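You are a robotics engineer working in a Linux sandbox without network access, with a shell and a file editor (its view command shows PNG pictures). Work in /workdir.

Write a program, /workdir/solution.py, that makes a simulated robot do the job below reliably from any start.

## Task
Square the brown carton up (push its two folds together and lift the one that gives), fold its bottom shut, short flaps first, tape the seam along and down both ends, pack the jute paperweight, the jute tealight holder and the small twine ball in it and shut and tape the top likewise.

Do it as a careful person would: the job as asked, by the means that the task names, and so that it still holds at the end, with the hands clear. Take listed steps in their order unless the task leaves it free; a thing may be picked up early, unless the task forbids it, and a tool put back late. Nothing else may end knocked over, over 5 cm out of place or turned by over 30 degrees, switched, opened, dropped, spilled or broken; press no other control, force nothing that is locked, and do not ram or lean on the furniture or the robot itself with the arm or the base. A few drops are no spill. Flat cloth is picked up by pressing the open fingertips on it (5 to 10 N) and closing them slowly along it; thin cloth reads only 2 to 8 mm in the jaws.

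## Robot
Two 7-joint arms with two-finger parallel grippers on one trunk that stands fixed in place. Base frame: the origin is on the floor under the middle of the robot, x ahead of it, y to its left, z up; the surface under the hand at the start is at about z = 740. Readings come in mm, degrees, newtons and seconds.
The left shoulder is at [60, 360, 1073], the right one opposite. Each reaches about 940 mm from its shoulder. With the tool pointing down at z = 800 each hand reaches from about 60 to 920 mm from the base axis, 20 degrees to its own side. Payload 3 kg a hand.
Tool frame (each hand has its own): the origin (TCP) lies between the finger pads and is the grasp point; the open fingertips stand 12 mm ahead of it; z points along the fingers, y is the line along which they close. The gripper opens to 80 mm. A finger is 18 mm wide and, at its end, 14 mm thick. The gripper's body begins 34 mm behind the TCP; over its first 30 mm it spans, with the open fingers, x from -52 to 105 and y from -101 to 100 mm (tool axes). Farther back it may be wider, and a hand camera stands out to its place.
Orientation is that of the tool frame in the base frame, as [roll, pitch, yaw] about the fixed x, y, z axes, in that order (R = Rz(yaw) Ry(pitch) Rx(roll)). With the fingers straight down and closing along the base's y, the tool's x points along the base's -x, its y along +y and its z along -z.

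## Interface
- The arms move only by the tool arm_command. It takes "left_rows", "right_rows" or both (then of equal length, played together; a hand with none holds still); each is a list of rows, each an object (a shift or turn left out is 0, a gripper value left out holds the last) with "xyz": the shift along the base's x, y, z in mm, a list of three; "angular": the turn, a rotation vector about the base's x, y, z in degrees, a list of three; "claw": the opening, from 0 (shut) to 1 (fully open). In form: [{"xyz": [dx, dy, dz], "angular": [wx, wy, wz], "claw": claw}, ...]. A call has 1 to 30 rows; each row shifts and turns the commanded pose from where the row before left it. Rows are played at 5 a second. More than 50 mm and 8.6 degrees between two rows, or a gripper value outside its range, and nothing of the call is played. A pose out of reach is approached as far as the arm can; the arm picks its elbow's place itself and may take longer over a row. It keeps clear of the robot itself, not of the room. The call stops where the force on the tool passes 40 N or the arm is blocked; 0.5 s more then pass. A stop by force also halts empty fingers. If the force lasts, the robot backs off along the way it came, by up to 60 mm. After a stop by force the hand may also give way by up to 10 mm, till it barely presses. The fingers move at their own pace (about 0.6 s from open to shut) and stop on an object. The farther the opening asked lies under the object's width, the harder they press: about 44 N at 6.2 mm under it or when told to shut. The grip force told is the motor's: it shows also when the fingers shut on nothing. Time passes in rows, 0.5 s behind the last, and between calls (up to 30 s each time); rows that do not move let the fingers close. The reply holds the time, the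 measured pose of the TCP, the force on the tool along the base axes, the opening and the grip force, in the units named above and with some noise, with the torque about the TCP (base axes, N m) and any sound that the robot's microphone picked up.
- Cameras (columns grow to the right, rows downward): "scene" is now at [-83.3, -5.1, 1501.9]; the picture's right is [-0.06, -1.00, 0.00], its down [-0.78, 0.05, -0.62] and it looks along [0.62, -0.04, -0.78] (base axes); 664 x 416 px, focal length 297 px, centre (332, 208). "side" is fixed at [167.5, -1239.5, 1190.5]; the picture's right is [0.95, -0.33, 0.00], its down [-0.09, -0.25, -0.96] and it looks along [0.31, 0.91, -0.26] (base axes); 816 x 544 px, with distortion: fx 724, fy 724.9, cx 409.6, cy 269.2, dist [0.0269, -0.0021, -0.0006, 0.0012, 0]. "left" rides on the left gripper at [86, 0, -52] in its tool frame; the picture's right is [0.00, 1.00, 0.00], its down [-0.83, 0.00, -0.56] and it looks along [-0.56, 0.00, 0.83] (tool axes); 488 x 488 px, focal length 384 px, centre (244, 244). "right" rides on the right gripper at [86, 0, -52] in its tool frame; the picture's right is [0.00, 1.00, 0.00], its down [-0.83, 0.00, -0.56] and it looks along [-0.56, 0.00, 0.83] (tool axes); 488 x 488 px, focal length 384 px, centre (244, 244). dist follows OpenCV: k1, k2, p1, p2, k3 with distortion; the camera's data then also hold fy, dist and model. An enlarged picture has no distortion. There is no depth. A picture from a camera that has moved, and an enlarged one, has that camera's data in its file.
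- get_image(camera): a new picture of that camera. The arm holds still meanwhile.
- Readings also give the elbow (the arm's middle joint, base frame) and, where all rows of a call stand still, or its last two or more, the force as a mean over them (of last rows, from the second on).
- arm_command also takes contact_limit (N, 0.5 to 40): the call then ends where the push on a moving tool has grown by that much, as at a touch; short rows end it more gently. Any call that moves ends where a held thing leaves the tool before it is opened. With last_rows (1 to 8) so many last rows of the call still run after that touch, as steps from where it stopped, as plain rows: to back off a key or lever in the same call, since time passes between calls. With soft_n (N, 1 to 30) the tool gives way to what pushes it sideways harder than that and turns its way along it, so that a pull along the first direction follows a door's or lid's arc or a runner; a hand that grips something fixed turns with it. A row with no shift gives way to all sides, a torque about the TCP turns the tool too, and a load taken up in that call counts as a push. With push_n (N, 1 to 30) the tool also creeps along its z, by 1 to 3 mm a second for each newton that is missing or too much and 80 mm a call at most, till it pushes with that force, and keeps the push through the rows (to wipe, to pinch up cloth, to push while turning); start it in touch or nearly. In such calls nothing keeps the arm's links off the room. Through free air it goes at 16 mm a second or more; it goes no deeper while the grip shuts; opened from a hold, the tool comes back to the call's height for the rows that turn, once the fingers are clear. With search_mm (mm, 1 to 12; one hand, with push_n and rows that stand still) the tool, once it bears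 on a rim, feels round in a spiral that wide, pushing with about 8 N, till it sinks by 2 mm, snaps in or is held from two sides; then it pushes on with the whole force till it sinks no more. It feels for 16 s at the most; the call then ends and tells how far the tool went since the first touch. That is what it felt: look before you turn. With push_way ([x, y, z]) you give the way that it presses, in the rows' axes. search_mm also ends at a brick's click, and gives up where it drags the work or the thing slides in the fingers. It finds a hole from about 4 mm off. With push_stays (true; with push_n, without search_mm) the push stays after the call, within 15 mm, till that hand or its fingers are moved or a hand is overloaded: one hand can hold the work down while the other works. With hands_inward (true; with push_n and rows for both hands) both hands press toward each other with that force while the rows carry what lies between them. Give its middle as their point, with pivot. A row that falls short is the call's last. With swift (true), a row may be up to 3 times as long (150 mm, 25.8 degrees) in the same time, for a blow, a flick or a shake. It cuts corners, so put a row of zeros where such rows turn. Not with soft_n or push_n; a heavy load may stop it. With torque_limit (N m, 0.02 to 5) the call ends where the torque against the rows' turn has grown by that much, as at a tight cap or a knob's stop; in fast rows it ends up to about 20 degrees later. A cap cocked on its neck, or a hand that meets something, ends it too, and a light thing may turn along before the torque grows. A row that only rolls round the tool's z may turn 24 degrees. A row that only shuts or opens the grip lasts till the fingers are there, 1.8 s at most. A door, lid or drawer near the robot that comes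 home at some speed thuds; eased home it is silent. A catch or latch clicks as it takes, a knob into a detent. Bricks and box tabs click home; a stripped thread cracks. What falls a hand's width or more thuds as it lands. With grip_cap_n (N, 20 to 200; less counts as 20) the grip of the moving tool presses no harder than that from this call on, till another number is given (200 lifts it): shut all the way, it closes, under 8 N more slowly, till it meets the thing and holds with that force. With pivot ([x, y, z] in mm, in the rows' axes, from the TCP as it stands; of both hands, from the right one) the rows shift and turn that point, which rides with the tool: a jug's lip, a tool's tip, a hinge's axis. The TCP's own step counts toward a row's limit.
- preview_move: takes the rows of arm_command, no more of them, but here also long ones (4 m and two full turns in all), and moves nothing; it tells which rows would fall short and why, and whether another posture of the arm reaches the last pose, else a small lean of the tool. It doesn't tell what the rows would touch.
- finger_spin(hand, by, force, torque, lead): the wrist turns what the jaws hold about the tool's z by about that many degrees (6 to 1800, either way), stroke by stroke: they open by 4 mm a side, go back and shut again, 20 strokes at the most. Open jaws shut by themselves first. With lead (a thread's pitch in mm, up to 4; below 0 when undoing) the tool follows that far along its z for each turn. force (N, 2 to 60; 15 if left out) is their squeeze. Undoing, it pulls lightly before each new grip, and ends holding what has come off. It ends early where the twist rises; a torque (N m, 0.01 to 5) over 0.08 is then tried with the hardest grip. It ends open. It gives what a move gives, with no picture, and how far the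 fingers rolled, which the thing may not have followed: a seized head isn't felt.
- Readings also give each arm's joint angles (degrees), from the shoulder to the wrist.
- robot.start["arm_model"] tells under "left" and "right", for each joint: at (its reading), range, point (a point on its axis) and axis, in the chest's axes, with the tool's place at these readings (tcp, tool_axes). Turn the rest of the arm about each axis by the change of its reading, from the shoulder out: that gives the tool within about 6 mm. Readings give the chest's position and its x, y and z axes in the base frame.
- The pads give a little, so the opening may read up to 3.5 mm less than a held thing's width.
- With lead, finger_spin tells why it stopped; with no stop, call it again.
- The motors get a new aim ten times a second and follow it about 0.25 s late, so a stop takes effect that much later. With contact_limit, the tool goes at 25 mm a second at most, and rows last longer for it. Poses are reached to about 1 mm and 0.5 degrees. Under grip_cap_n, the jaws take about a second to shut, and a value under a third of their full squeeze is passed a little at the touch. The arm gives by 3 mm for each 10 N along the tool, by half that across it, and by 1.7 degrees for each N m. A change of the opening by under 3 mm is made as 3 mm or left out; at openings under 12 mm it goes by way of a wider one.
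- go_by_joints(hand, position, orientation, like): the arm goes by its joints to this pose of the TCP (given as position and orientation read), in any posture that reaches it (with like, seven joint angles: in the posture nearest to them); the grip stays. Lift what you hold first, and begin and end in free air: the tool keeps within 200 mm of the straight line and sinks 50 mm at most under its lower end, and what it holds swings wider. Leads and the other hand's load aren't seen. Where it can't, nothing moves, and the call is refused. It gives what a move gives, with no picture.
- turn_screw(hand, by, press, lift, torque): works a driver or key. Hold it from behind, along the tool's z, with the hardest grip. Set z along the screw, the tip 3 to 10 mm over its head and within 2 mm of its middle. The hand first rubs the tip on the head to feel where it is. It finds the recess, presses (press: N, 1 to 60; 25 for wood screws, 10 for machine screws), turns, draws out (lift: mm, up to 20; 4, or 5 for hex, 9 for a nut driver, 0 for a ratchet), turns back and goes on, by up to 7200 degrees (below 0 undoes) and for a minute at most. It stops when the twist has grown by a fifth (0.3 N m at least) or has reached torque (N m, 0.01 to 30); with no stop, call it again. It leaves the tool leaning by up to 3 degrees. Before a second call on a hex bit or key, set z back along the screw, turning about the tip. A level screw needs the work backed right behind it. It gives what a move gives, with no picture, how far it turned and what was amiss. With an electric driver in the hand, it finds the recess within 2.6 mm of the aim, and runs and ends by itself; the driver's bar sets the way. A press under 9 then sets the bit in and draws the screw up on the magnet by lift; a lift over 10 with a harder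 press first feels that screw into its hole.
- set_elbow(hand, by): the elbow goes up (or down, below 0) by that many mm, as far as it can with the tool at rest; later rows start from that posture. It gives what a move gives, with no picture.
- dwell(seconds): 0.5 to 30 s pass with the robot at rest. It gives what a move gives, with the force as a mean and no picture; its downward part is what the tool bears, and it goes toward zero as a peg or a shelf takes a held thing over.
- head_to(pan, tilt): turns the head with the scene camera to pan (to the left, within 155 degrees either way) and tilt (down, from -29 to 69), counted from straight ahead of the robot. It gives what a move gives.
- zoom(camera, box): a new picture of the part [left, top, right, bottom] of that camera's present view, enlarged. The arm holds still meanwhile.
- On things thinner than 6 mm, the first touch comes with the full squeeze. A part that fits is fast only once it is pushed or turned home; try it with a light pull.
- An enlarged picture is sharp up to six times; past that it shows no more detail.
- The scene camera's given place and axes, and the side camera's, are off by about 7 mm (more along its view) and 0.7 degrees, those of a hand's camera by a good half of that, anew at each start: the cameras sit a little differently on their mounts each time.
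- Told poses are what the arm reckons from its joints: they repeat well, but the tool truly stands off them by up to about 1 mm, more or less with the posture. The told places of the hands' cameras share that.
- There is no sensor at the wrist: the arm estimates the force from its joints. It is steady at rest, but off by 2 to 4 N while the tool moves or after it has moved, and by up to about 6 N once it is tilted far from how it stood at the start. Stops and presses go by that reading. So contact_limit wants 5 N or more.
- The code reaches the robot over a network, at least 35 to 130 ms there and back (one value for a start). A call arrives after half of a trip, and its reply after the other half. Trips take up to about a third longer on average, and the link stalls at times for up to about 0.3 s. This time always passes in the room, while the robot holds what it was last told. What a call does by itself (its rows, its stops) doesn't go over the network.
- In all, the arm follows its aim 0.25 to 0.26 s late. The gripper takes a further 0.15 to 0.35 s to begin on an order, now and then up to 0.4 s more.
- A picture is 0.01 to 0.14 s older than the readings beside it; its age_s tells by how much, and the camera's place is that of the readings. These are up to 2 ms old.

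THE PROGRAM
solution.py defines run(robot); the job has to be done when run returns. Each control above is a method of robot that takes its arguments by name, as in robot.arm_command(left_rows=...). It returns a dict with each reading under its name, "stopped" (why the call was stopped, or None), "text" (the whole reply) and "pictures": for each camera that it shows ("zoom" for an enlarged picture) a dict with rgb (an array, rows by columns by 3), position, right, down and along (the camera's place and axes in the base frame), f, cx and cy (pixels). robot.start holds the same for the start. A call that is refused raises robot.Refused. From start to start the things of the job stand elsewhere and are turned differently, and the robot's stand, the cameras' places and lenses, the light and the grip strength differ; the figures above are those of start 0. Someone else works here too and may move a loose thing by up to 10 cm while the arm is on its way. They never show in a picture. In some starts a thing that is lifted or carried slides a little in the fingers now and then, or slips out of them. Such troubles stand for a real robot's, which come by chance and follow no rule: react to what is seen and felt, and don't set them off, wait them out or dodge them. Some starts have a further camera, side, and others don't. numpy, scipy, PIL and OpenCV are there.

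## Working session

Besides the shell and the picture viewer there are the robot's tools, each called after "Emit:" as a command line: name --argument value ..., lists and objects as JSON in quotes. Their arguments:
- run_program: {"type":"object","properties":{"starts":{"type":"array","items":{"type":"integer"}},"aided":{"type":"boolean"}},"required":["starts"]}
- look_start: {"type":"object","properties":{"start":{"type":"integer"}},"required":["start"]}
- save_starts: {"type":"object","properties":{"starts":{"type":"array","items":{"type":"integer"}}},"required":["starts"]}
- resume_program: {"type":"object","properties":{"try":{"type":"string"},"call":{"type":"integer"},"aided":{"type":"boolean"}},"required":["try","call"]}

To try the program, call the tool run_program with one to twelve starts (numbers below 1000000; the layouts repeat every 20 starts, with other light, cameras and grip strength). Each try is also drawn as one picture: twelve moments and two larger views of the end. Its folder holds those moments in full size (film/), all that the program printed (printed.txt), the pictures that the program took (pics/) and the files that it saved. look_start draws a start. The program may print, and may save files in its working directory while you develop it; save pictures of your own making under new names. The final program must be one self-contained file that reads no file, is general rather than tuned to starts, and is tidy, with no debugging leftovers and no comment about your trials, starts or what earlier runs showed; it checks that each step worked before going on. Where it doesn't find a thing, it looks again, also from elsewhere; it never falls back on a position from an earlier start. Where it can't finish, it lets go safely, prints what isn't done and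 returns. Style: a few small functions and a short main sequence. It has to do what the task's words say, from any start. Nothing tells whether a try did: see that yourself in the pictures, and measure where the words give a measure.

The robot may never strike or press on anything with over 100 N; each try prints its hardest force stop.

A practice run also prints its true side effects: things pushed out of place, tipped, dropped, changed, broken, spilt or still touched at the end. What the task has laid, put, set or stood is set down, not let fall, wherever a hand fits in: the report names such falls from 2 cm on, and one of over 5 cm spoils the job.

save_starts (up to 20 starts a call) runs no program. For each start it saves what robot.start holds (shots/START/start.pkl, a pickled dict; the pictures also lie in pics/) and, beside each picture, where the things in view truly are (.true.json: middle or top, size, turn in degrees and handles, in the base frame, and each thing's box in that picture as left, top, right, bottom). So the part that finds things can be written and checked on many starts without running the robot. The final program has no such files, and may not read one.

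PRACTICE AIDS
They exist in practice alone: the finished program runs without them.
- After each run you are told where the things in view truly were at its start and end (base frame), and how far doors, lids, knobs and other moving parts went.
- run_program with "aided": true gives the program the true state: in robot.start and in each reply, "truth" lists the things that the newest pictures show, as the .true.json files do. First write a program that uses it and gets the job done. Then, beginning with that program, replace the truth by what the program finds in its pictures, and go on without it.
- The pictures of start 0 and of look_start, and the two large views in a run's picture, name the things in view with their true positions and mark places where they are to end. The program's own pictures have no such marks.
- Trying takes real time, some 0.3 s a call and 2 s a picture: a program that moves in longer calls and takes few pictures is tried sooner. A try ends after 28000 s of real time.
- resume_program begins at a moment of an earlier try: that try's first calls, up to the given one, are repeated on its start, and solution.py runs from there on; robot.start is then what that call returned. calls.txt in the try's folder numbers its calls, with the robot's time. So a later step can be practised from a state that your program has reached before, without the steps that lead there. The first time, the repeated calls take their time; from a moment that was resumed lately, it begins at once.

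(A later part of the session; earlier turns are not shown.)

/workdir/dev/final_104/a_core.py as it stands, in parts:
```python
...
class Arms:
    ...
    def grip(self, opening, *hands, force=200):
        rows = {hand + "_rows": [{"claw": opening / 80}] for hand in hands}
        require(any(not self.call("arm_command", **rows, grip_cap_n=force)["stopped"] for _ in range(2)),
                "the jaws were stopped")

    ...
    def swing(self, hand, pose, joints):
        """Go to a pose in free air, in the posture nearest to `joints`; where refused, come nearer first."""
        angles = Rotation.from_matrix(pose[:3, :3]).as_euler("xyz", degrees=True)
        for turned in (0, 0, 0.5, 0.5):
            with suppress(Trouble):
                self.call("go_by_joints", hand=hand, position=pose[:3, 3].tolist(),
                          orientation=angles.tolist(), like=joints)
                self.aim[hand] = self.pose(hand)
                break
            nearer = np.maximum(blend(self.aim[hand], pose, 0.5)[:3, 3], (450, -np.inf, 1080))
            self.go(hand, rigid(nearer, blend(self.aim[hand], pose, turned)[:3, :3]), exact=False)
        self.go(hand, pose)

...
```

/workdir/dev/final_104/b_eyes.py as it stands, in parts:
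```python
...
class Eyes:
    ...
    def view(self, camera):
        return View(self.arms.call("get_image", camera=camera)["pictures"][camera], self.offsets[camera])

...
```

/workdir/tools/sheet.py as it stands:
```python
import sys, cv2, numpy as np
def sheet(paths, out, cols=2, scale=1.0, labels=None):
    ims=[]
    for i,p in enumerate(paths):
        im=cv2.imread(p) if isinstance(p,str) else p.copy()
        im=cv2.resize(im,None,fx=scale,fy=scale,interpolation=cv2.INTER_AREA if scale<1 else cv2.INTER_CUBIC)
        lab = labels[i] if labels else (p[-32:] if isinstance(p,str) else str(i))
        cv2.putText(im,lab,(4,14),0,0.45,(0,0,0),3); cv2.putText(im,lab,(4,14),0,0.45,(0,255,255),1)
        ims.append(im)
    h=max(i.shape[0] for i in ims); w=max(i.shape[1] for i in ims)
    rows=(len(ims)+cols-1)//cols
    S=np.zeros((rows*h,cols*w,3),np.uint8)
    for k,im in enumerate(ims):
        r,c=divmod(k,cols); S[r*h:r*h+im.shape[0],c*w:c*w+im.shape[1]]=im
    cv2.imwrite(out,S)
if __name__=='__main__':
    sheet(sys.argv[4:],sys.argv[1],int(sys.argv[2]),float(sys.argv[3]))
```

View /workdir/runs/105_start221/film.png

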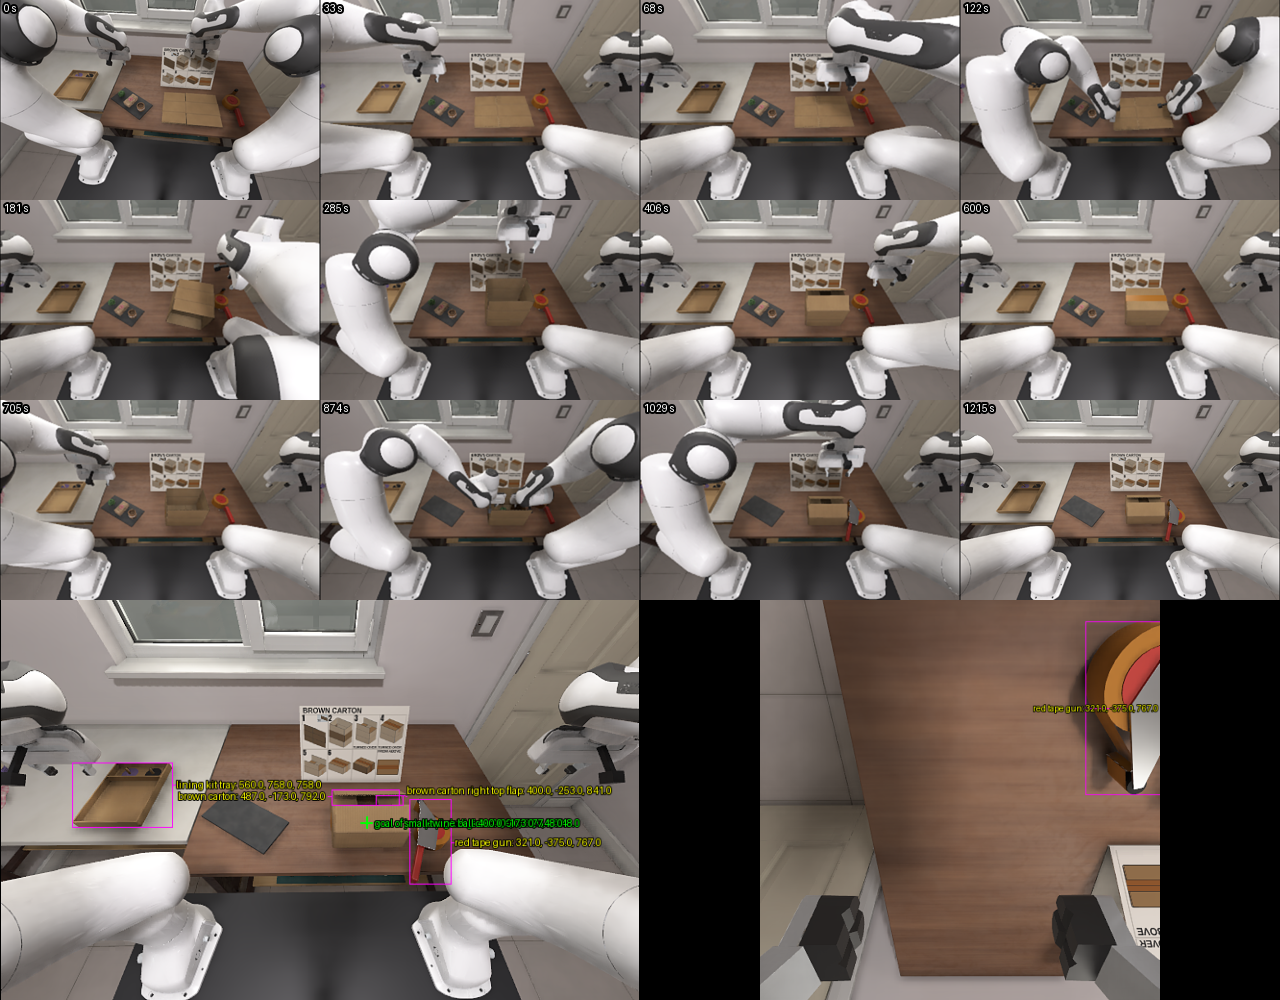

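View /workdir/view/a.png

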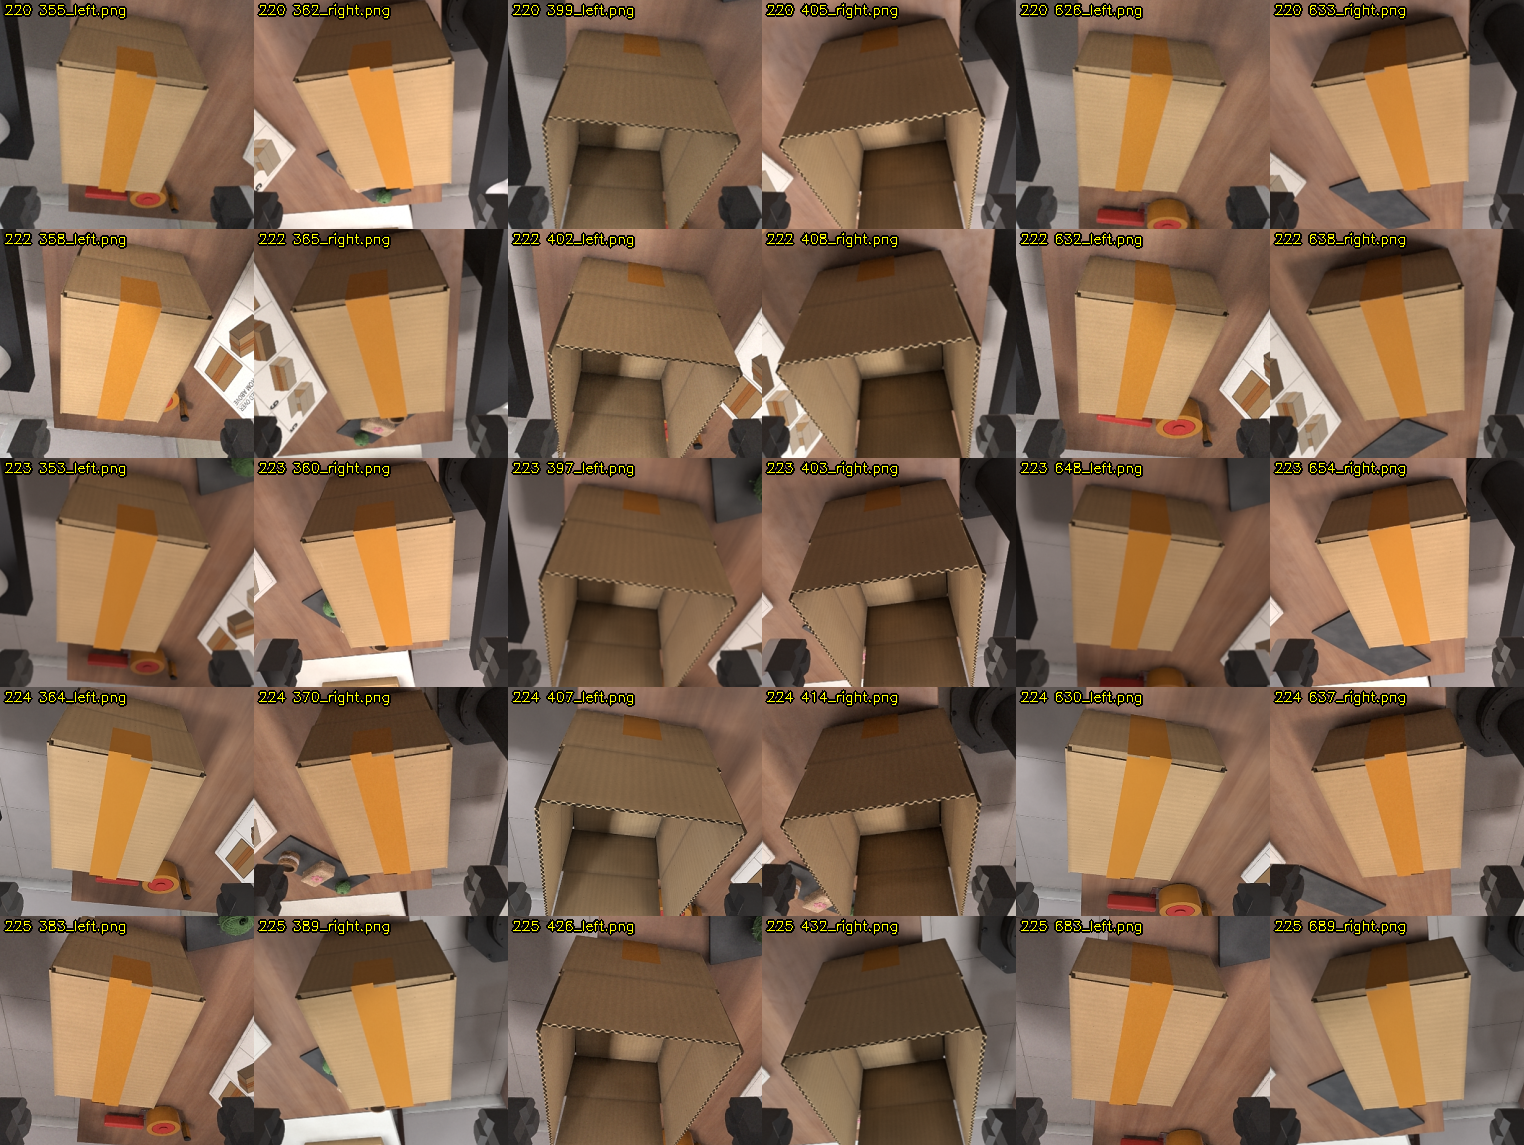

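View /workdir/view/b.png

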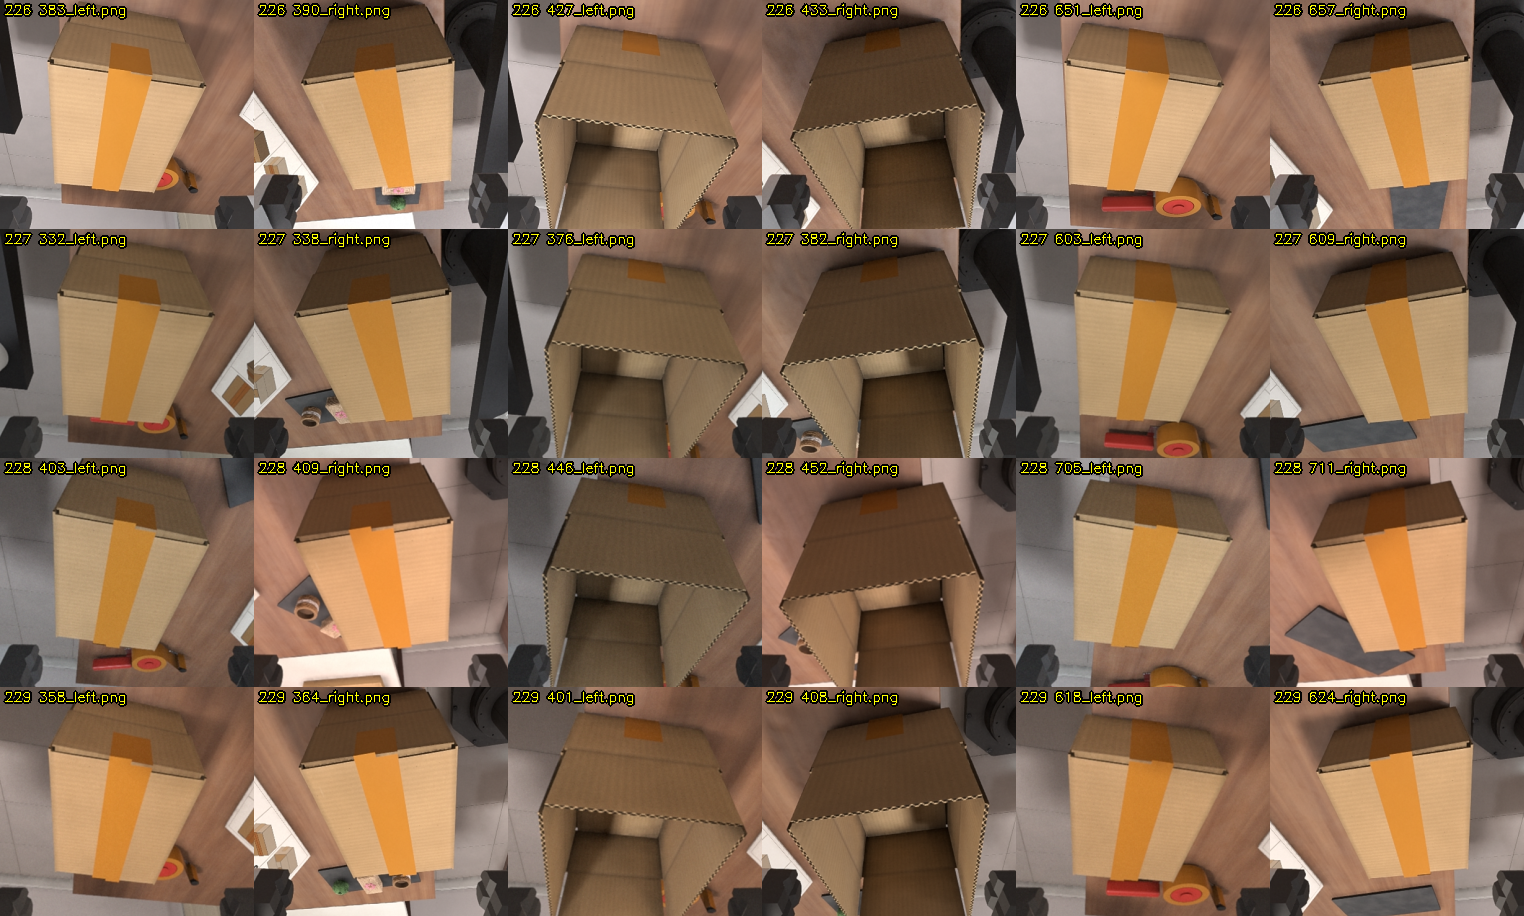

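```bash
cd /workdir; P=runs/105_start221/pics; python3 tools/sheet.py view/c.png 4 0.7 $P/579_right.png $P/621_left.png $P/627_right.png $P/636_right.png $P/652_left.png $P/659_right.png $P/668_right.png $P/701_right.png; sed -n 530,690p runs/105_start221/calls.txt | tr '\n' ';' | sed 's/arm_command/a/g; s/ s / /g; s/go_by_joints/J/g; s/get_image/IMG/g'
```

```text
530 980.9 dwell;531 981.6 a;532 985.6 J;533 986.4 a;534 989.0 a;535 990.1 dwell;536 992.5 a;537 993.9 a;538 995.1 a;539 996.3 a;540 998.0 a;541 1000.9 a;542 1002.0 dwell;543 1002.8 a;544 1004.3 J;545 1005.1 a;546 1006.2 dwell;547 1007.8 a;548 1009.0 a;549 1013.1 J;550 1013.9 a;551 1014.9 dwell;552 1016.1 a;553 1016.9 a;554 1017.7 a;555 1018.7 J;556 1019.5 a;557 1020.6 dwell;558 1021.4 a;559 1022.2 a;560 1023.0 a;561 1023.9 J;562 1024.7 a;563 1029.2 a;564 1030.3 dwell;565 1030.4 IMG;566 1031.6 a;567 1034.6 J;568 1035.4 a;569 1037.3 a;570 1038.4 dwell;571 1038.5 IMG;572 1042.4 a;573 1043.5 dwell;574 1043.6 IMG;575 1046.9 a;576 1048.0 dwell;577 1048.1 IMG;578 1051.6 a;579 1052.7 dwell;580 1052.8 IMG;581 1057.1 a;582 1058.2 dwell;583 1059.2 a;584 1060.0 a;585 1061.6 a;586 1063.8 J;587 1064.6 a;588 1065.7 dwell;589 1066.5 a;590 1067.3 a;591 1068.1 a;592 1069.0 J;593 1069.8 a;594 1074.4 a;595 1075.5 dwell;596 1075.5 IMG;597 1076.8 a;598 1079.8 J;599 1080.6 a;600 1082.4 a;601 1083.5 dwell;602 1083.6 IMG;603 1087.4 a;604 1088.5 dwell;605 1088.6 IMG;606 1091.8 a;607 1092.9 dwell;608 1093.0 IMG;609 1096.4 a;610 1097.5 dwell;611 1097.5 IMG;612 1102.0 a;613 1103.2 a;614 1104.3 dwell;615 1106.3 a;616 1107.1 a;617 1108.9 a;618 1111.3 J;619 1112.1 a;620 1113.2 dwell;621 1114.0 a;622 1114.8 a;623 1115.5 a;624 1116.4 J;625 1117.2 a;626 1121.8 a;627 1122.9 dwell;628 1123.0 IMG;629 1124.2 a;630 1127.8 J;631 1128.6 a;632 1130.4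 a;633 1131.5 dwell;634 1131.6 IMG;635 1135.6 a;636 1136.7 dwell;637 1136.7 IMG;638 1140.0 a;639 1141.1 dwell;640 1141.2 IMG;641 1144.7 a;642 1145.8 dwell;643 1145.8 IMG;644 1150.2 a;645 1151.4 a;646 1152.5 dwell;647 1154.9 a;648 1155.8 a;649 1157.6 a;650 1160.1 J;651 1160.9 a;652 1162.0 dwell;653 1163.5 a;654 1164.3 a;655 1165.1 a;656 1166.0 J;657 1166.8 a;658 1171.6 a;659 1172.7 dwell;660 1172.7 IMG;661 1174.0 a;662 1176.8 J;663 1177.6 a;664 1179.4 a;665 1180.5 dwell;666 1180.6 IMG;667 1184.5 a;668 1185.6 dwell;669 1185.7 IMG;670 1188.9 a;671 1190.0 dwell;672 1190.0 IMG;673 1193.5 a;674 1194.5 dwell;675 1194.6 IMG;676 1199.1 a;677 1200.2 a;678 1201.3 dwell;679 1203.8 a;680 1204.6 a;681 1206.4 a;682 1208.8 J;683 1209.6 a;684 1210.7 dwell;685 1211.4 a;686 1212.2 a;687 1213.0 a;688 1213.9 J;689 1214.7 a;
```

View /workdir/view/c.png

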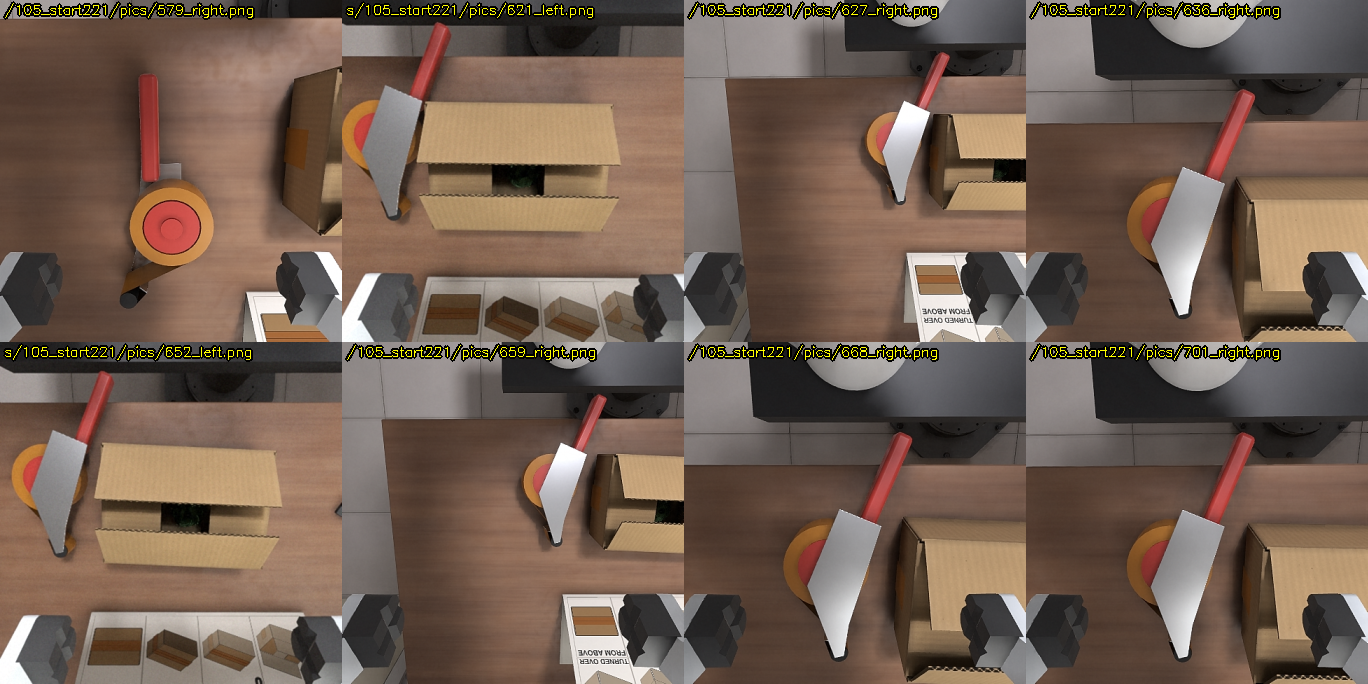

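```bash
cd /workdir; cat final/z_exp3.py final/z_exp.py final/shim.py final/z_aided.py final/z_res.py; cat tools/res.sh tools/sum.sh; python3 tools/drops.py 101; cat tools/vt.py | head -40
```

```text
def run(robot):
    arms=Arms(robot); eyes=Eyes(arms)
    rs=np.random.default_rng(int(np.sum(robot.start['pictures']['scene']['rgb'],dtype=np.int64)))
    if not rest(arms,eyes,0,3): return
    box=shift(25*(eyes.work[0,3]>500))@place(*eyes.work[:2,3],RIM_BOTTOM,np.interp(eyes.work[0, 3], [500, 505, 545, 585], [-90, -130, -147, -157]))
    for k in range(6):
        share=0.4+0.22*k+rs.uniform(0,0.2); log('DROP practice',k,round(share,2))
        def drop(arms,eyes):
            grip=gun_at_home(arms,eyes)@GUN_GRIP
            grasp_gun(arms,grip); arms.go(RIGHT,over(grip))
            low,up=gun_route(box); arms.go(RIGHT,*([blend(over(grip),low,share)] if share<1 else [low,blend(low,up,share-1)]),exact=False)
            with suppress(Trouble): arms.grip(60,RIGHT)
            arms.wait(2); arms.park(RIGHT)
        if not attempt(arms,eyes,drop) or not attempt(arms,eyes,gun_at_home): log('GAVE UP'); return
    log('== end')


def plant(arms,eyes,thing,gap,v,parallel):
    box,spot=eyes.open_box(),eyes.thing(thing)
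    t=tool(28*Z,lean(-Z,X,0 if parallel else 30),-X); grip=spot@t
    arms.go(LEFT,shift(z=130)@grip,grip,jaws=80); arms.grip(0,LEFT,force=25)
    goal=box@shift(-END-(125 if parallel else gap),v,TABLE-RIM_TOP)@spin(Z,90*parallel)
    eyes.things[thing]=place(*goal[:2,3],TABLE+5,0)
    arms.go(LEFT,shift(z=210)@grip,shift(z=210)@goal@t,shift(z=16)@goal@t); arms.settle(LEFT); arms.press(LEFT,-Z,2)
    arms.grip(75,LEFT); arms.rise(200,LEFT)
    if parallel:
        def p(g,h): return box@shift(-END-g,v,TABLE-RIM_TOP)@tool(h*Z,lean(-Z,X,20),-X)
        arms.go(LEFT,p(185,220),jaws=30); arms.go(LEFT,p(185,30)); arms.go(LEFT,p(gap+40,30),step=10); arms.go(LEFT,p(gap+70,30),p(gap+70,220))
        eyes.things[thing]=place(*(box@shift(-END-gap,v))[:2,3],TABLE+5,0)
    arms.park(LEFT)


def run(robot):
    arms=Arms(robot); eyes=Eyes(arms)
    rs=np.random.default_rng(int(np.sum(robot.start['pictures']['scene']['rgb'],dtype=np.int64)))
    k=int(np.sum(robot.start['pictures']['scene']['rgb'],dtype=np.int64))%7; k=(1,2,3,4,5,7,10)[k]; n=[0]; ff=follow_folds
    def broken(arms,flat,stages,**pace):
        for st in stages:
            ff(arms,flat,[st],**pace); n[0]+=1
            if n[0]==k: log('ABORT after',k); raise Trouble('practice')
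    globals()['follow_folds']=broken
    if not rest(arms,eyes,0,8): return
    for thing,i,j in((PAPERWEIGHT,8,10),(HOLDER,10,12),(BALL,12,13)):
        parallel=thing is PAPERWEIGHT and rs.random()<0.67
        gap=rs.choice([29,29,45,70])+24*(thing is PAPERWEIGHT and not parallel); v=rs.uniform(-50,60)
        log('PLANT',thing.name,gap,round(v),parallel)
        if not attempt(arms,eyes,partial(plant,thing=thing,gap=gap,v=v,parallel=parallel)) or not rest(arms,eyes,i,j): return


# ---------------------------------------------------------------- practice only
import sys as _sys
np.set_printoptions(precision=1, suppress=True, linewidth=200)
def log(*a):
    with open('log.txt','a') as f: print(*a,file=f)
TRUTH={}; NEW={}; COUNT=[0]
def angles():
    o=' '.join(''.join(w[0] for w in n.split()[2:]).replace('f','F',1 if n.split()[2]=='front' else 0)+f'={t["now"]:.0f}' for n,t in sorted(NEW.items()) if 'now' in t and n.startswith('brown') and abs(t['now'])>=3 and abs(t['now']-90)>1.5 and 'back wall' not in n and 'left wall' not in n)
    c=NEW.get('brown carton')
    o+=''.join(' %s%s'%(n.split()[1][:3],np.array(NEW[n]['centre']).astype(int)) for n in (t.name for t in THINGS) if n in NEW and NEW[n]['centre'][1]<-40 and NEW[n]['centre'][2]<800)
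    return o+(' C%s y%.0f t%.0f'%(np.array(c['centre']).astype(int),c['yaw'],c['tilt']) if c else '')
_call=Arms.call
def call(self,control,**k):
    COUNT[0]+=1
    try: r=_call(self,control,**k)
    except Trouble as e: log(COUNT[0],'REFUSED',control,k.get('hand'),np.array(k.get('position',0)).round(),str(e)[19:90]); raise
    if r.get('truth'):
        for t in r['truth']:
            o=TRUTH.get(t['name'])
            if o and 'centre' in t and not t['name'].startswith('brown') and np.linalg.norm(vec(*t['centre'])-o['centre'])>4 and not (self.holds(LEFT) or self.holds(RIGHT)): log('   MOVED',t['name'],vec(*o['centre']).round(),vec(*t['centre']).round(),'yaw',round(t['yaw']))
        NEW.clear(); NEW.update({t['name']:t for t in r['truth']}); TRUTH.update(NEW)
    f=_sys._getframe(1); st=[]
    while f and f.f_code.co_name!='run':
        if not f.f_code.co_name.startswith('<') and not isinstance(f.f_locals.get('self'),Arms): st.append(f'{f.f_code.co_name}:{f.f_lineno}')
        f=f.f_back
    hs=[h for h in HANDS if h+'_rows' in k or k.get('hand')==h] if control!='dwell' else HANDS
    o=' '.join(f'{h[0].upper()}{self.pose(h)[:3,3].round().astype(int)} F{self.force(h).round().astype(int)} w{self.width(h):.1f}' for h in hs)
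    t=r.get('text',''); ex=(' HEARD '+t.split('heard:')[1].split('\n')[0][:30] if 'heard:' in t else '')+(' STOP '+r['stopped'][:90] if r.get('stopped') else '')
    log(' '.join(f'{COUNT[0]} {st[0] if st else ""} {control[:3]} {o} | {angles()}{ex}'.split()).replace('[ ','['))
    with open('joints.txt','a') as f: print(COUNT[0],self.readings['left_joint angles'],self.readings['right_joint angles'],file=f)
    return r
Arms.call=call
_press=Arms.press
def press(self,*a,**k):
    d=_press(self,*a,**k); log('   pressed %.1f'%d,'g',self.readings[a[0]+'_gripper_force'],'T',(vec(*self.readings[a[0]+'_wrist_torque'])*100).astype(int)); return d
Arms.press=press


def true_state(shape,state):
    n=shape.name; c=NEW.get('brown carton'); rw=NEW.get('brown carton right wall') or NEW.get('brown carton left wall')
    if n=='flat carton' and 'brown carton back wall' in NEW:
        t=NEW['brown carton back wall']; V=-unit(vec(*t['axis'][:2],0)); return state_of(place(*t['centre'][:2],TABLE,np.degrees(np.arctan2(-V[0],V[1])))@shift(-170),2)
    if n=='opened carton' and c and rw: return vec(*c['centre'][:2],TABLE,c['yaw'],rw['now'])
    if n in('open carton','folded carton') and c and rw:
        return state_of(place(*c['centre'][:2],state[2],c['yaw'])@rigid(lean(X,Y,rw['now'])*87)@shift(y=0 if state[2]>900 else -174),rw['now'] if n[0]=='o' else state[4])
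    if n=='tape gun' and 'red tape gun' in NEW:
        g=NEW['red tape gun']; return state_of(place(*g['centre'][:2],GUN_HEIGHT,g['yaw'])@shift(-41.5,-17))
    t=NEW.get({'board':'project board'}.get(n,n))
    if t: return vec(*t['centre'][:2],state[2],t['yaw'] if n in('board','jute paperweight') else state[3],0)
_fit=View.fit
def fit(self,shape,guess,spread):
    st,sc=_fit(self,shape,guess,spread); t=true_state(shape,vec(*guess)); e=''
    if t is not None:
        e=st-t; e[3]=(e[3]+90)%180-90
    log('   fit',shape.name,'%.2f'%sc,st.round(),'err',e)
    with open('fits.txt','a') as f: print(COUNT[0],repr(shape.name),list(map(float,guess)),list(map(float,spread)),st.tolist(),None if t is None else t.tolist(),self.eye.tolist(),int(self.rgb.sum(dtype=float)),sep='|',file=f)
    return st,sc
View.fit=fit
def keep(eyes):
    eyes.new=1
    import pickle; pickle.dump({k:(v if k!='things' else {s.name:p for s,p in v.items()}) for k,v in vars(eyes).items() if k!='arms'},open('eyes_%d.pkl'%COUNT[0],'wb'))
def resumed(robot,path):
    import pickle; arms=Arms(robot); eyes=Eyes(arms); d=pickle.loads(path); vars(eyes).update(d)
    eyes.flaps=d.get('flaps') or None
    if 'new' not in d: eyes.gun_home=eyes.gun_home@shift(-182,33); eyes.new=1
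    pass; eyes.things={s:d['things'][s.name] for s in THINGS}
    return arms,eyes
def rest(arms,eyes,begin=0,end=99):
    for i,(name,st) in list(enumerate(STEPS))[begin:end]:
        log('== step',i,'at call',COUNT[0]); keep(eyes)
        if not attempt(arms,eyes,st): log('GAVE UP',i); print('GAVE UP',i); return
        if i==0: log('   offsets',eyes.offsets[LEFT],eyes.offsets[RIGHT],'work',eyes.work[:2,3],'flat',(eyes.flat_place@shift(85))[:2,3])
    log('== end at call',COUNT[0]); keep(eyes); return True
_let_go=let_go
def let_go(arms):
    log('TROUBLE',_sys.exc_info()[1]); _let_go(arms)


def run(robot):
    arms = Arms(robot); eyes = Eyes(arms)
    rest(arms, eyes)


def run(robot):
    arms,eyes=resumed(robot,b'\x80\x04\x95\xcb\x06\x00\x00\x00\x00\x00\x00}\x94(\x8c\x07offsets\x94}\x94(\x8c\x04left\x94\x8c\x16numpy._core.multiarray\x94\x8c\x0c_reconstruct\x94\x93\x94\x8c\x05numpy\x94\x8c\x07ndarray\x94\x93\x94K\x00\x85\x94C\x01b\x94\x87\x94R\x94(K\x01K\x03\x85\x94h\x07\x8c\x05dtype\x94\x93\x94\x8c\x02f8\x94\x89\x88\x87\x94R\x94(K\x03\x8c\x01<\x94NNNJ\xff\xff\xff\xffJ\xff\xff\xff\xffK\x00t\x94b\x89C\x18\xa9\x1d\x18\xeck\xec\xe6?\x00&\x1b\x845\x91\xf8\xbf7\xa5O\xb3\xab\xed\xf3\xbf\x94t\x94b\x8c\x05right\x94h\x06h\tK\x00\x85\x94h\x0b\x87\x94R\x94(K\x01K\x03\x85\x94h\x13\x89C\x18\x98r\xc6\xaaE*\n\xc0\x00\x08\xd6s/\xab\xf3\xbf\x85:\xd0\xab\x1e\xc1\x03@\x94t\x94b\x8c\x05scene\x94K\x00K\x00K\x00\x87\x94u\x8c\x06carton\x94h\x06h\tK\x00\x85\x94h\x0b\x87\x94R\x94(K\x01K\x04K\x04\x86\x94h\x13\x89C\x80\x00\xe8a\x08\xe9\xfdL\xbf<I\xde-\xff\xff\xef?\x00\x00\x00\x00\x00\x00\x00\x00d1sL\x14J\x82@<I\xde-\xff\xff\xef\xbf\x00\xe8a\x08\xe9\xfdL\xbf\x00\x00\x00\x00\x00\x00\x00\x00\n\xb3\xa7\xfc"{d\xc0\x00\x00\x00\x00\x00\x00\x00\x00\x00\x00\x00\x00\x00\x00\x00\x00\x00\x00\x00\x00\x00\x00\xf0?\x00\x00\x00\x00\x00\\\x8a@\x00\x00\x00\x00\x00\x00\x00\x00\x00\x00\x00\x00\x00\x00\x00\x00\x00\x00\x00\x00\x00\x00\x00\x00\x00\x00\x00\x00\x00\x00\xf0?\x94t\x94b\x8c\x08gun_home\x94h\x06h\tK\x00\x85\x94h\x0b\x87\x94R\x94(K\x01K\x04K\x04\x86\x94h\x13\x89C\x80I\xda\\0\r\xff\xef?\xc9s\xe9\xc3\xf4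)\x8f?\x00\x00\x00\x00\x00\x00\x00\x00\xb5\x7f\xc9]\xbd\x93\x86@\xc9s\xe9\xc3\xf4)\x8f\xbfI\xda\\0\r\xff\xef?\x00\x00\x00\x00\x00\x00\x00\x00\x8b\x1f\x1de\xe7\x04\x84\xc0\x00\x00\x00\x00\x00\x00\x00\x00\x00\x00\x00\x00\x00\x00\x00\x00\x00\x00\x00\x00\x00\x00\xf0?\x00\x00\x00\x00\x00\x14\x88@\x00\x00\x00\x00\x00\x00\x00\x00\x00\x00\x00\x00\x00\x00\x00\x00\x00\x00\x00\x00\x00\x00\x00\x00\x00\x00\x00\x00\x00\x00\xf0?\x94t\x94b\x8c\x05board\x94h\x06h\tK\x00\x85\x94h\x0b\x87\x94R\x94(K\x01K\x04K\x04\x86\x94h\x13\x89C\x80\xa4\x9a7-v\x98\xed?\x8a\xaaP\xb3\xebV\xd8\xbf\x00\x00\x00\x00\x00\x00\x00\x00U[\xad\xc2W\xfd\x85@\x8a\xaaP\xb3\xebV\xd8?\xa4\x9a7-v\x98\xed?\x00\x00\x00\x00\x00\x00\x00\x00\xeb\xdf\x00\r\xbcf\\@\x00\x00\x00\x00\x00\x00\x00\x00\x00\x00\x00\x00\x00\x00\x00\x00\x00\x00\x00\x00\x00\x00\xf0?\x00\x00\x00\x00\x00 \x87@\x00\x00\x00\x00\x00\x00\x00\x00\x00\x00\x00\x00\x00\x00\x00\x00\x00\x00\x00\x00\x00\x00\x00\x00\x00\x00\x00\x00\x00\x00\xf0?\x94t\x94b\x8c\nflat_place\x94h\x06h\tK\x00\x85\x94h\x0b\x87\x94R\x94(K\x01K\x04K\x04\x86\x94h\x13\x89C\x80\x00\x00\x00\x00\x00\x00\xb0<\x00\x00\x00\x00\x00\x00\xf0?\x00\x00\x00\x00\x00\x00\x00\x00\x81d\xc9&\x1b\xbb\x81@\x00\x00\x00\x00\x00\x00\xf0\xbf\x00\x00\x00\x00\x00\x00\xb0<\x00\x00\x00\x00\x00\x00\x00\x00\xd8,\xba\x0e\\\xc6i\xc0\x00\x00\x00\x00\x00\x00\x00\x00\x00\x00\x00\x00\x00\x00\x00\x00\x00\x00\x00\x00\x00\x00\xf0?\x00\x00\x00\x00\x00 \x87@\x00\x00\x00\x00\x00\x00\x00\x00\x00\x00\x00\x00\x00\x00\x00\x00\x00\x00\x00\x00\x00\x00\x00\x00\x00\x00\x00\x00\x00\x00\xf0?\x94t\x94b\x8c\x04work\x94h\x06h\tK\x00\x85\x94h\x0b\x87\x94R\x94(K\x01K\x04K\x04\x86\x94h\x13\x89C\x80\x00\x00\x00\x00\x00\x00\xb0<\x00\x00\x00\x00\x00\x00\xf0?\x00\x00\x00\x00\x00\x00\x00\x00\x81d\xc9&\x1bC\x82@\x00\x00\x00\x00\x00\x00\xf0\xbf\x00\x00\x00\x00\x00\x00\xb0<\x00\x00\x00\x00\x00\x00\x00\x00:\x9b\xb8\xad.\xa5d\xc0\x00\x00\x00\x00\x00\x00\x00\x00\x00\x00\x00\x00\x00\x00\x00\x00\x00\x00\x00\x00\x00\x00\xf0?\x00\x00\x00\x00\x00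 \x87@\x00\x00\x00\x00\x00\x00\x00\x00\x00\x00\x00\x00\x00\x00\x00\x00\x00\x00\x00\x00\x00\x00\x00\x00\x00\x00\x00\x00\x00\x00\xf0?\x94t\x94b\x8c\x05angle\x94h\x04\x8c\x06scalar\x94\x93\x94h\x13C\x08\x00\x00\x00\x00\x00\x80V@\x94\x86\x94R\x94\x8c\x05flaps\x94hFh\x13C\x08\xdc\x15\x18\x01\xb5\x8cS@\x94\x86\x94R\x94\x8c\x06things\x94}\x94(\x8c\x10jute paperweight\x94h\x06h\tK\x00\x85\x94h\x0b\x87\x94R\x94(K\x01K\x04K\x04\x86\x94h\x13\x89C\x80\xf8\xc1;\x9dh\x81\xed?K\xd5\xca\xff\xe2\xc5\xd8\xbf\x00\x00\x00\x00\x00\x00\x00\x00V\xad5\x14d\xf0\x85@K\xd5\xca\xff\xe2\xc5\xd8?\xf8\xc1;\x9dh\x81\xed?\x00\x00\x00\x00\x00\x00\x00\x00\xc0\xe8090,\\@\x00\x00\x00\x00\x00\x00\x00\x00\x00\x00\x00\x00\x00\x00\x00\x00\x00\x00\x00\x00\x00\x00\xf0?\x00\x00\x00\x00\x00h\x87@\x00\x00\x00\x00\x00\x00\x00\x00\x00\x00\x00\x00\x00\x00\x00\x00\x00\x00\x00\x00\x00\x00\x00\x00\x00\x00\x00\x00\x00\x00\xf0?\x94t\x94b\x8c\x14jute tealight holder\x94h\x06h\tK\x00\x85\x94h\x0b\x87\x94R\x94(K\x01K\x04K\x04\x86\x94h\x13\x89C\x80zU\xddg\x87\x01\xef?0\x12\x04%\xd3\xa7\xcf?\x00\x00\x00\x00\x00\x00\x00\x00\xeb\xde\x96\xcd\x91\xcd\x84@0\x12\x04%\xd3\xa7\xcf\xbfzU\xddg\x87\x01\xef?\x00\x00\x00\x00\x00\x00\x00\x00\xe5\x8a\x93\xab4\xb5i@\x00\x00\x00\x00\x00\x00\x00\x00\x00\x00\x00\x00\x00\x00\x00\x00\x00\x00\x00\x00\x00\x00\xf0?\x00\x00\x00\x00\x00h\x87@\x00\x00\x00\x00\x00\x00\x00\x00\x00\x00\x00\x00\x00\x00\x00\x00\x00\x00\x00\x00\x00\x00\x00\x00\x00\x00\x00\x00\x00\x00\xf0?\x94t\x94b\x8c\x10small twine ball\x94h\x06h\tK\x00\x85\x94h\x0b\x87\x94R\x94(K\x01K\x04K\x04\x86\x94h\x13\x89C\x80\xc6\x7f\xea\x8d\xf8\xac\xec?\xc2\xa7\x9c_\x97g\xdc?\x00\x00\x00\x00\x00\x00\x00\x00\x8e\xfb\xba\x03\x0bC\x87@\xc2\xa7\x9c_\x97g\xdc\xbf\xc6\x7f\xea\x8d\xf8\xac\xec?\x00\x00\x00\x00\x00\x00\x00\x00\xf0\xbf6\xf2\n\xb74@\x00\x00\x00\x00\x00\x00\x00\x00\x00\x00\x00\x00\x00\x00\x00\x00\x00\x00\x00\x00\x00\x00\xf0?\x00\x00\x00\x00\x00h\x87@\x00\x00\x00\x00\x00\x00\x00\x00\x00\x00\x00\x00\x00\x00\x00\x00\x00\x00\x00\x00\x00\x00\x00\x00\x00\x00\x00\x00\x00\x00\xf0?\x94t\x94bu\x8c\x03new\x94K\x01u.')
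    rest(arms,eyes,15,16)
#!/bin/bash
# res.sh RUN CALL [body file]: builds a main that resumes with eyes_CALL.pkl; body defaults to rest(arms,eyes,$STEP,$END)
cd /workdir; python3 - "$@" <<'P'
import sys,os
run,call,body=sys.argv[1:4]
b=open(f'runs/{run}/eyes_{call}.pkl','rb').read()
body=open(body).read() if os.path.exists(body) else '    '+body+'\n'
open('final/z_res.py','w').write(f'\n\ndef run(robot):\n    arms,eyes=resumed(robot,{b!r})\n'+body)
P
final/b.sh z_res.py
#!/bin/bash
# summary of runs: sum.sh 056
for d in $(ls -d /workdir/runs/$1* | sort -V); do echo "-- $(basename $d): $(grep -c '== step' $d/log.txt) steps, $(grep -c '== end' $d/log.txt) end; $(grep offsets $d/log.txt | sed 's/.*work/work/')"; 
awk '/^== step/{s=$3} $1+0>0{c=$1} /TROUBLE|GAVE/{print "   s" s " c" c " " substr($0,1,110)} /thud/{print "   s" s " " substr($0,1,60) " thud"} /HEARD/&&(s==5||s==14){x=substr($0,index($0,"HEARD")+6); gsub(/rip/,"r",x); gsub(/snap/,"S",x); gsub(/[, ]/,"",x); p=p" "substr(x,1,6)} /pressed/&&(s==5||s==14){p=p" <"$2">"; g=$4} /   tape/{sub(/ *tape *\[/,""); sub(/\]/,""); m=999; for(i=1;i<=NF;i++) if($i+0<m) m=$i+0; t=t" min" m (m<35?"["$0"]":"")} END{print "   g" g p; if (t) print "   " t}' $d/log.txt; done
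grep -H REFUSED /workdir/runs/$1*/log.txt | sed 's/.*runs.//; s/.log.txt//' | cut -c1-110
-- 101_start165
0 0.92: T:arm was stopped (s let go [353 -368 1197] T:tape gun was not f T:tape gun was not f T:tape gun was not f T:tape gun was not f T:tape gun was not f
-- 101_start169
0 0.32: let go [588 -542 1018] [ 569 -587 766 30] drag_gun [ 591 -535 766 7]
1 0.91: let go [470 -555 1194] [ 470 -409 768 -78] T:hand met the gun [ 470 -408 770 -78] T:hand met the gun [ 470 -410 767 -78] T:hand met the gun [ 470 -410 768 -78] T:hand met the gun [ 470 -408 771 -77] T:hand met the gun
-- 101_start185
0 0.96: let go [336 -358 1208] T:tape gun was not f T:tape gun was not f T:tape gun was not f T:tape gun was not f T:tape gun was not f
-- 101_start188
0 0.43: let go [563 -496 1051] T:tape gun was not f T:tape gun was not f T:tape gun was not f T:tape gun was not f T:tape gun was not f
-- 101_start190
0 0.77: let go [399 -422 1152] T:tape gun was not f T:tape gun was not f T:tape gun was not f T:tape gun was not f T:tape gun was not f
import sys,json,pickle,time,glob
sys.path.insert(0,'/workdir')
exec(open('/workdir/final/a_core.py').read()+open('/workdir/final/b_fit.py').read())
np.set_printoptions(precision=1,suppress=True,linewidth=200)
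def load(f):
    c=json.load(open(f[:-4]+'.json')); c['rgb']=cv2.imread(f)[:,:,::-1]; return c
def draw(v,shape,st,im=None,k=1,col=(0,255,0)):
    if im is None: im=cv2.resize(np.uint8(v.rgb[:,:,::-1]),None,fx=k,fy=k,interpolation=cv2.INTER_CUBIC)
    px=(v.project(shape.corners(st[None]))[0]+.5)*k-.5
    for p in shape.parts: cv2.polylines(im,[np.int32(cv2.convexHull(np.float32(px[p]))*16)],True,col,1,cv2.LINE_AA,4)
    return im
def grid(ims,cols,k=1):
    ims=list(ims)+[ims[0]*0]*(-len(ims)%cols)
    return cv2.resize(np.vstack([np.hstack(ims[i:i+cols]) for i in range(0,len(ims),cols)]),None,fx=k,fy=k,interpolation=cv2.INTER_AREA)
```

```bash
cd /workdir; grep -h "held thing left" runs/0[6-9]*/log.txt | grep -v TROUBLE | cut -c1-230 | grep -E "right hand" | sort | uniq | head -50
```

```text
208 roll:762 arm R[405 -524 1004] F[2 0 -1] w0.0 | bbf=52 Fbf=87 C[298 -171 876] y-89 t90 STOP stopped in row 4 (right hand): the held thing left the tool; the commanded pose is now the
234 roll:859 arm R[390 -383 1216] F[2 0 -1] w0.0 | bbf=51 Fbf=88 C[298 -155 876] y-90 t90 HEARD thud STOP stopped in row 16 (right hand): the held thing left the tool; the commanded pose is now th
253 tape:949 arm R[459 -647 923] F[-2 1 0] w0.0 | bbf=51 Fbf=88 C[299 -166 876] y-91 t90 STOP stopped in row 4 (right hand): the held thing left the tool; the commanded pose is now the
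255 roll:870 arm R[536 -570 998] F[1 0 0] w0.0 | bbf=50 Fbf=88 C[371 -207 872] y-89 t89 STOP stopped in row 4 (right hand): the held thing left the tool; the commanded pose is now the
277 roll:871 arm R[388 -414 1053] F[-1 1 0] w0.0 | C[296 -156 876] y-90 t90 STOP stopped in row 5 (right hand): the held thing left the tool; the commanded pose is now the
290 put_gun_back:943 arm R[387 -433 1182] F[0 -3 0] w0.0 | C[299 -174 876] y-90 t90 STOP stopped in row 4 (right hand): the held thing left the tool; the commanded pose is now the
292 put_gun_back:943 arm R[384 -438 1208] F[3 4 0] w0.0 | rw=88 C[297 -178 876] y-89 t90 HEARD thud STOP stopped in row 4 (right hand): the held thing left the tool; the commanded pose is now the
313 put_gun_back:945 arm R[412 -601 800] F[1 -1 0] w0.0 | rw=88 C[300 -171 876] y-89 t90 STOP stopped in row 30 (right hand): the held thing left the tool; the commanded pose is now th
338 tape:970 arm R[470 -547 923] F[2 0 0] w0.0 | C[300 -166 876] y-90 t90 STOP stopped in row 5 (right hand): the held thing left the tool; the commanded pose is now the
382 roll:898 arm R[385 -376 1052] F[0 0 2] w0.0 | rw=88 C[297 -166 876] y-89 t90 HEARD snap STOP stopped in row 2 (right hand): the held thing left the tool; the commanded pose is now the
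473 put_gun_back:803 arm R[441 -564 987] F[0 -1 1] w0.0 | pap[407 -141 764] tea[410 -312 767] twi[406 -235 764] C[473 -234 792] y-90 t90 HEARD thud STOP stopped in row 15 (right hand): the held thing left the tool; the commanded p
493 roll:870 arm R[513 -469 1132] F[1 2 2] w0.0 | btf=87 Ftf=50 rw=88 pap[527 -133 764] tea[531 -303 767] twi[524 -227 764] C[591 -224 792] y-90 t90 HEARD thud STOP stopped in row 16 (right hand): the held thing left the tool; the
498 put_gun_back:920 arm R[465 -546 936] F[1 -3 0] w0.0 | pap[415 -104 764] tea[416 -267 767] twi[410 -188 764] C[477 -197 792] y-90 t90 STOP stopped in row 15 (right hand): the held thing left the tool; the commanded pose is now 
506 tape:970 arm R[557 -496 896] F[0 1 -1] w0.0 | btf=87 Ftf=51 pap[424 -99 764] tea[429 -262 767] twi[426 -183 764] C[492 -190 792] y-90 t90 STOP stopped in row 5 (right hand): the held thing left the tool; the commanded pose is 
507 put_gun_back:919 arm R[504 -496 934] F[0 1 -1] w0.0 | rw=88 pap[420 -99 764] tea[428 -264 767] twi[420 -184 764] C[487 -190 792] y-89 t90 STOP stopped in row 15 (right hand): the held thing left the tool; the commanded pose is
507 roll:883 arm R[404 -576 1126] F[8 -1 5] w0.0 | btf=88 Ftf=51 pap[408 -188 764] tea[412 -349 767] twi[405 -270 765] C[474 -278 792] y-89 t90 HEARD thud STOP stopped in row 14 (right hand): the held thing left the tool; the comm
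508 roll:892 arm R[546 -572 987] F[3 -2 1] w0.0 | btf=88 Ftf=50 rw=88 pap[474 -130 764] tea[473 -298 767] twi[470 -216 764] C[538 -221 792] y-90 t90 STOP stopped in row 5 (right hand): the held thing left the tool; the commanded p
513 roll:766 arm R[423 -549 1058] F[0 3 0] w0.0 | pap[407 -141 764] tea[410 -312 767] twi[406 -235 764] C[473 -234 792] y-90 t90 HEARD thud, thud, thud STOP stopped in row 9 (right hand): the held thing left the tool; the commande
530 put_gun_back:896 arm R[454 -546 936] F[1 0 1] w0.0 | pap[413 -97 764] tea[410 -269 767] twi[410 -192 764] C[475 -190 792] y-91 t90 STOP stopped in row 15 (right hand): the held thing left the tool; the commanded pose is now th
560 roll:871 arm R[635 -579 955] F[1 -1 0] w0.0 | btf=87 Ftf=51 rw=88 pap[700 -139 764] tea[541 -200 767] twi[612 -172 764] C[641 -232 792] y-157 t90 HEARD thud STOP stopped in row 3 (right hand): the held thing left the tool; the
62 arm R[438 -421 864] F[-1 1 0] w0.0 | C[296 -154 876] y-89 t90 STOP stopped in row 3 (right hand): the held thing left the tool; the commanded pose is now the
644 tape:975 arm R[563 -594 874] F[3 -1 0] w0.0 | btf=88 Ftf=50 pap[474 -130 764] tea[474 -298 767] twi[470 -216 764] C[538 -221 792] y-90 t90 STOP stopped in row 4 (right hand): the held thing left the tool; the commanded pose is
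723 put_gun_back:934 arm R[578 -589 933] F[2 -3 -1] w0.0 | rw=88 pap[475 -130 764] tea[474 -299 767] twi[471 -216 764] C[538 -222 792] y-91 t90 STOP stopped in row 15 (right hand): the held thing left the tool; the commanded pose 
```

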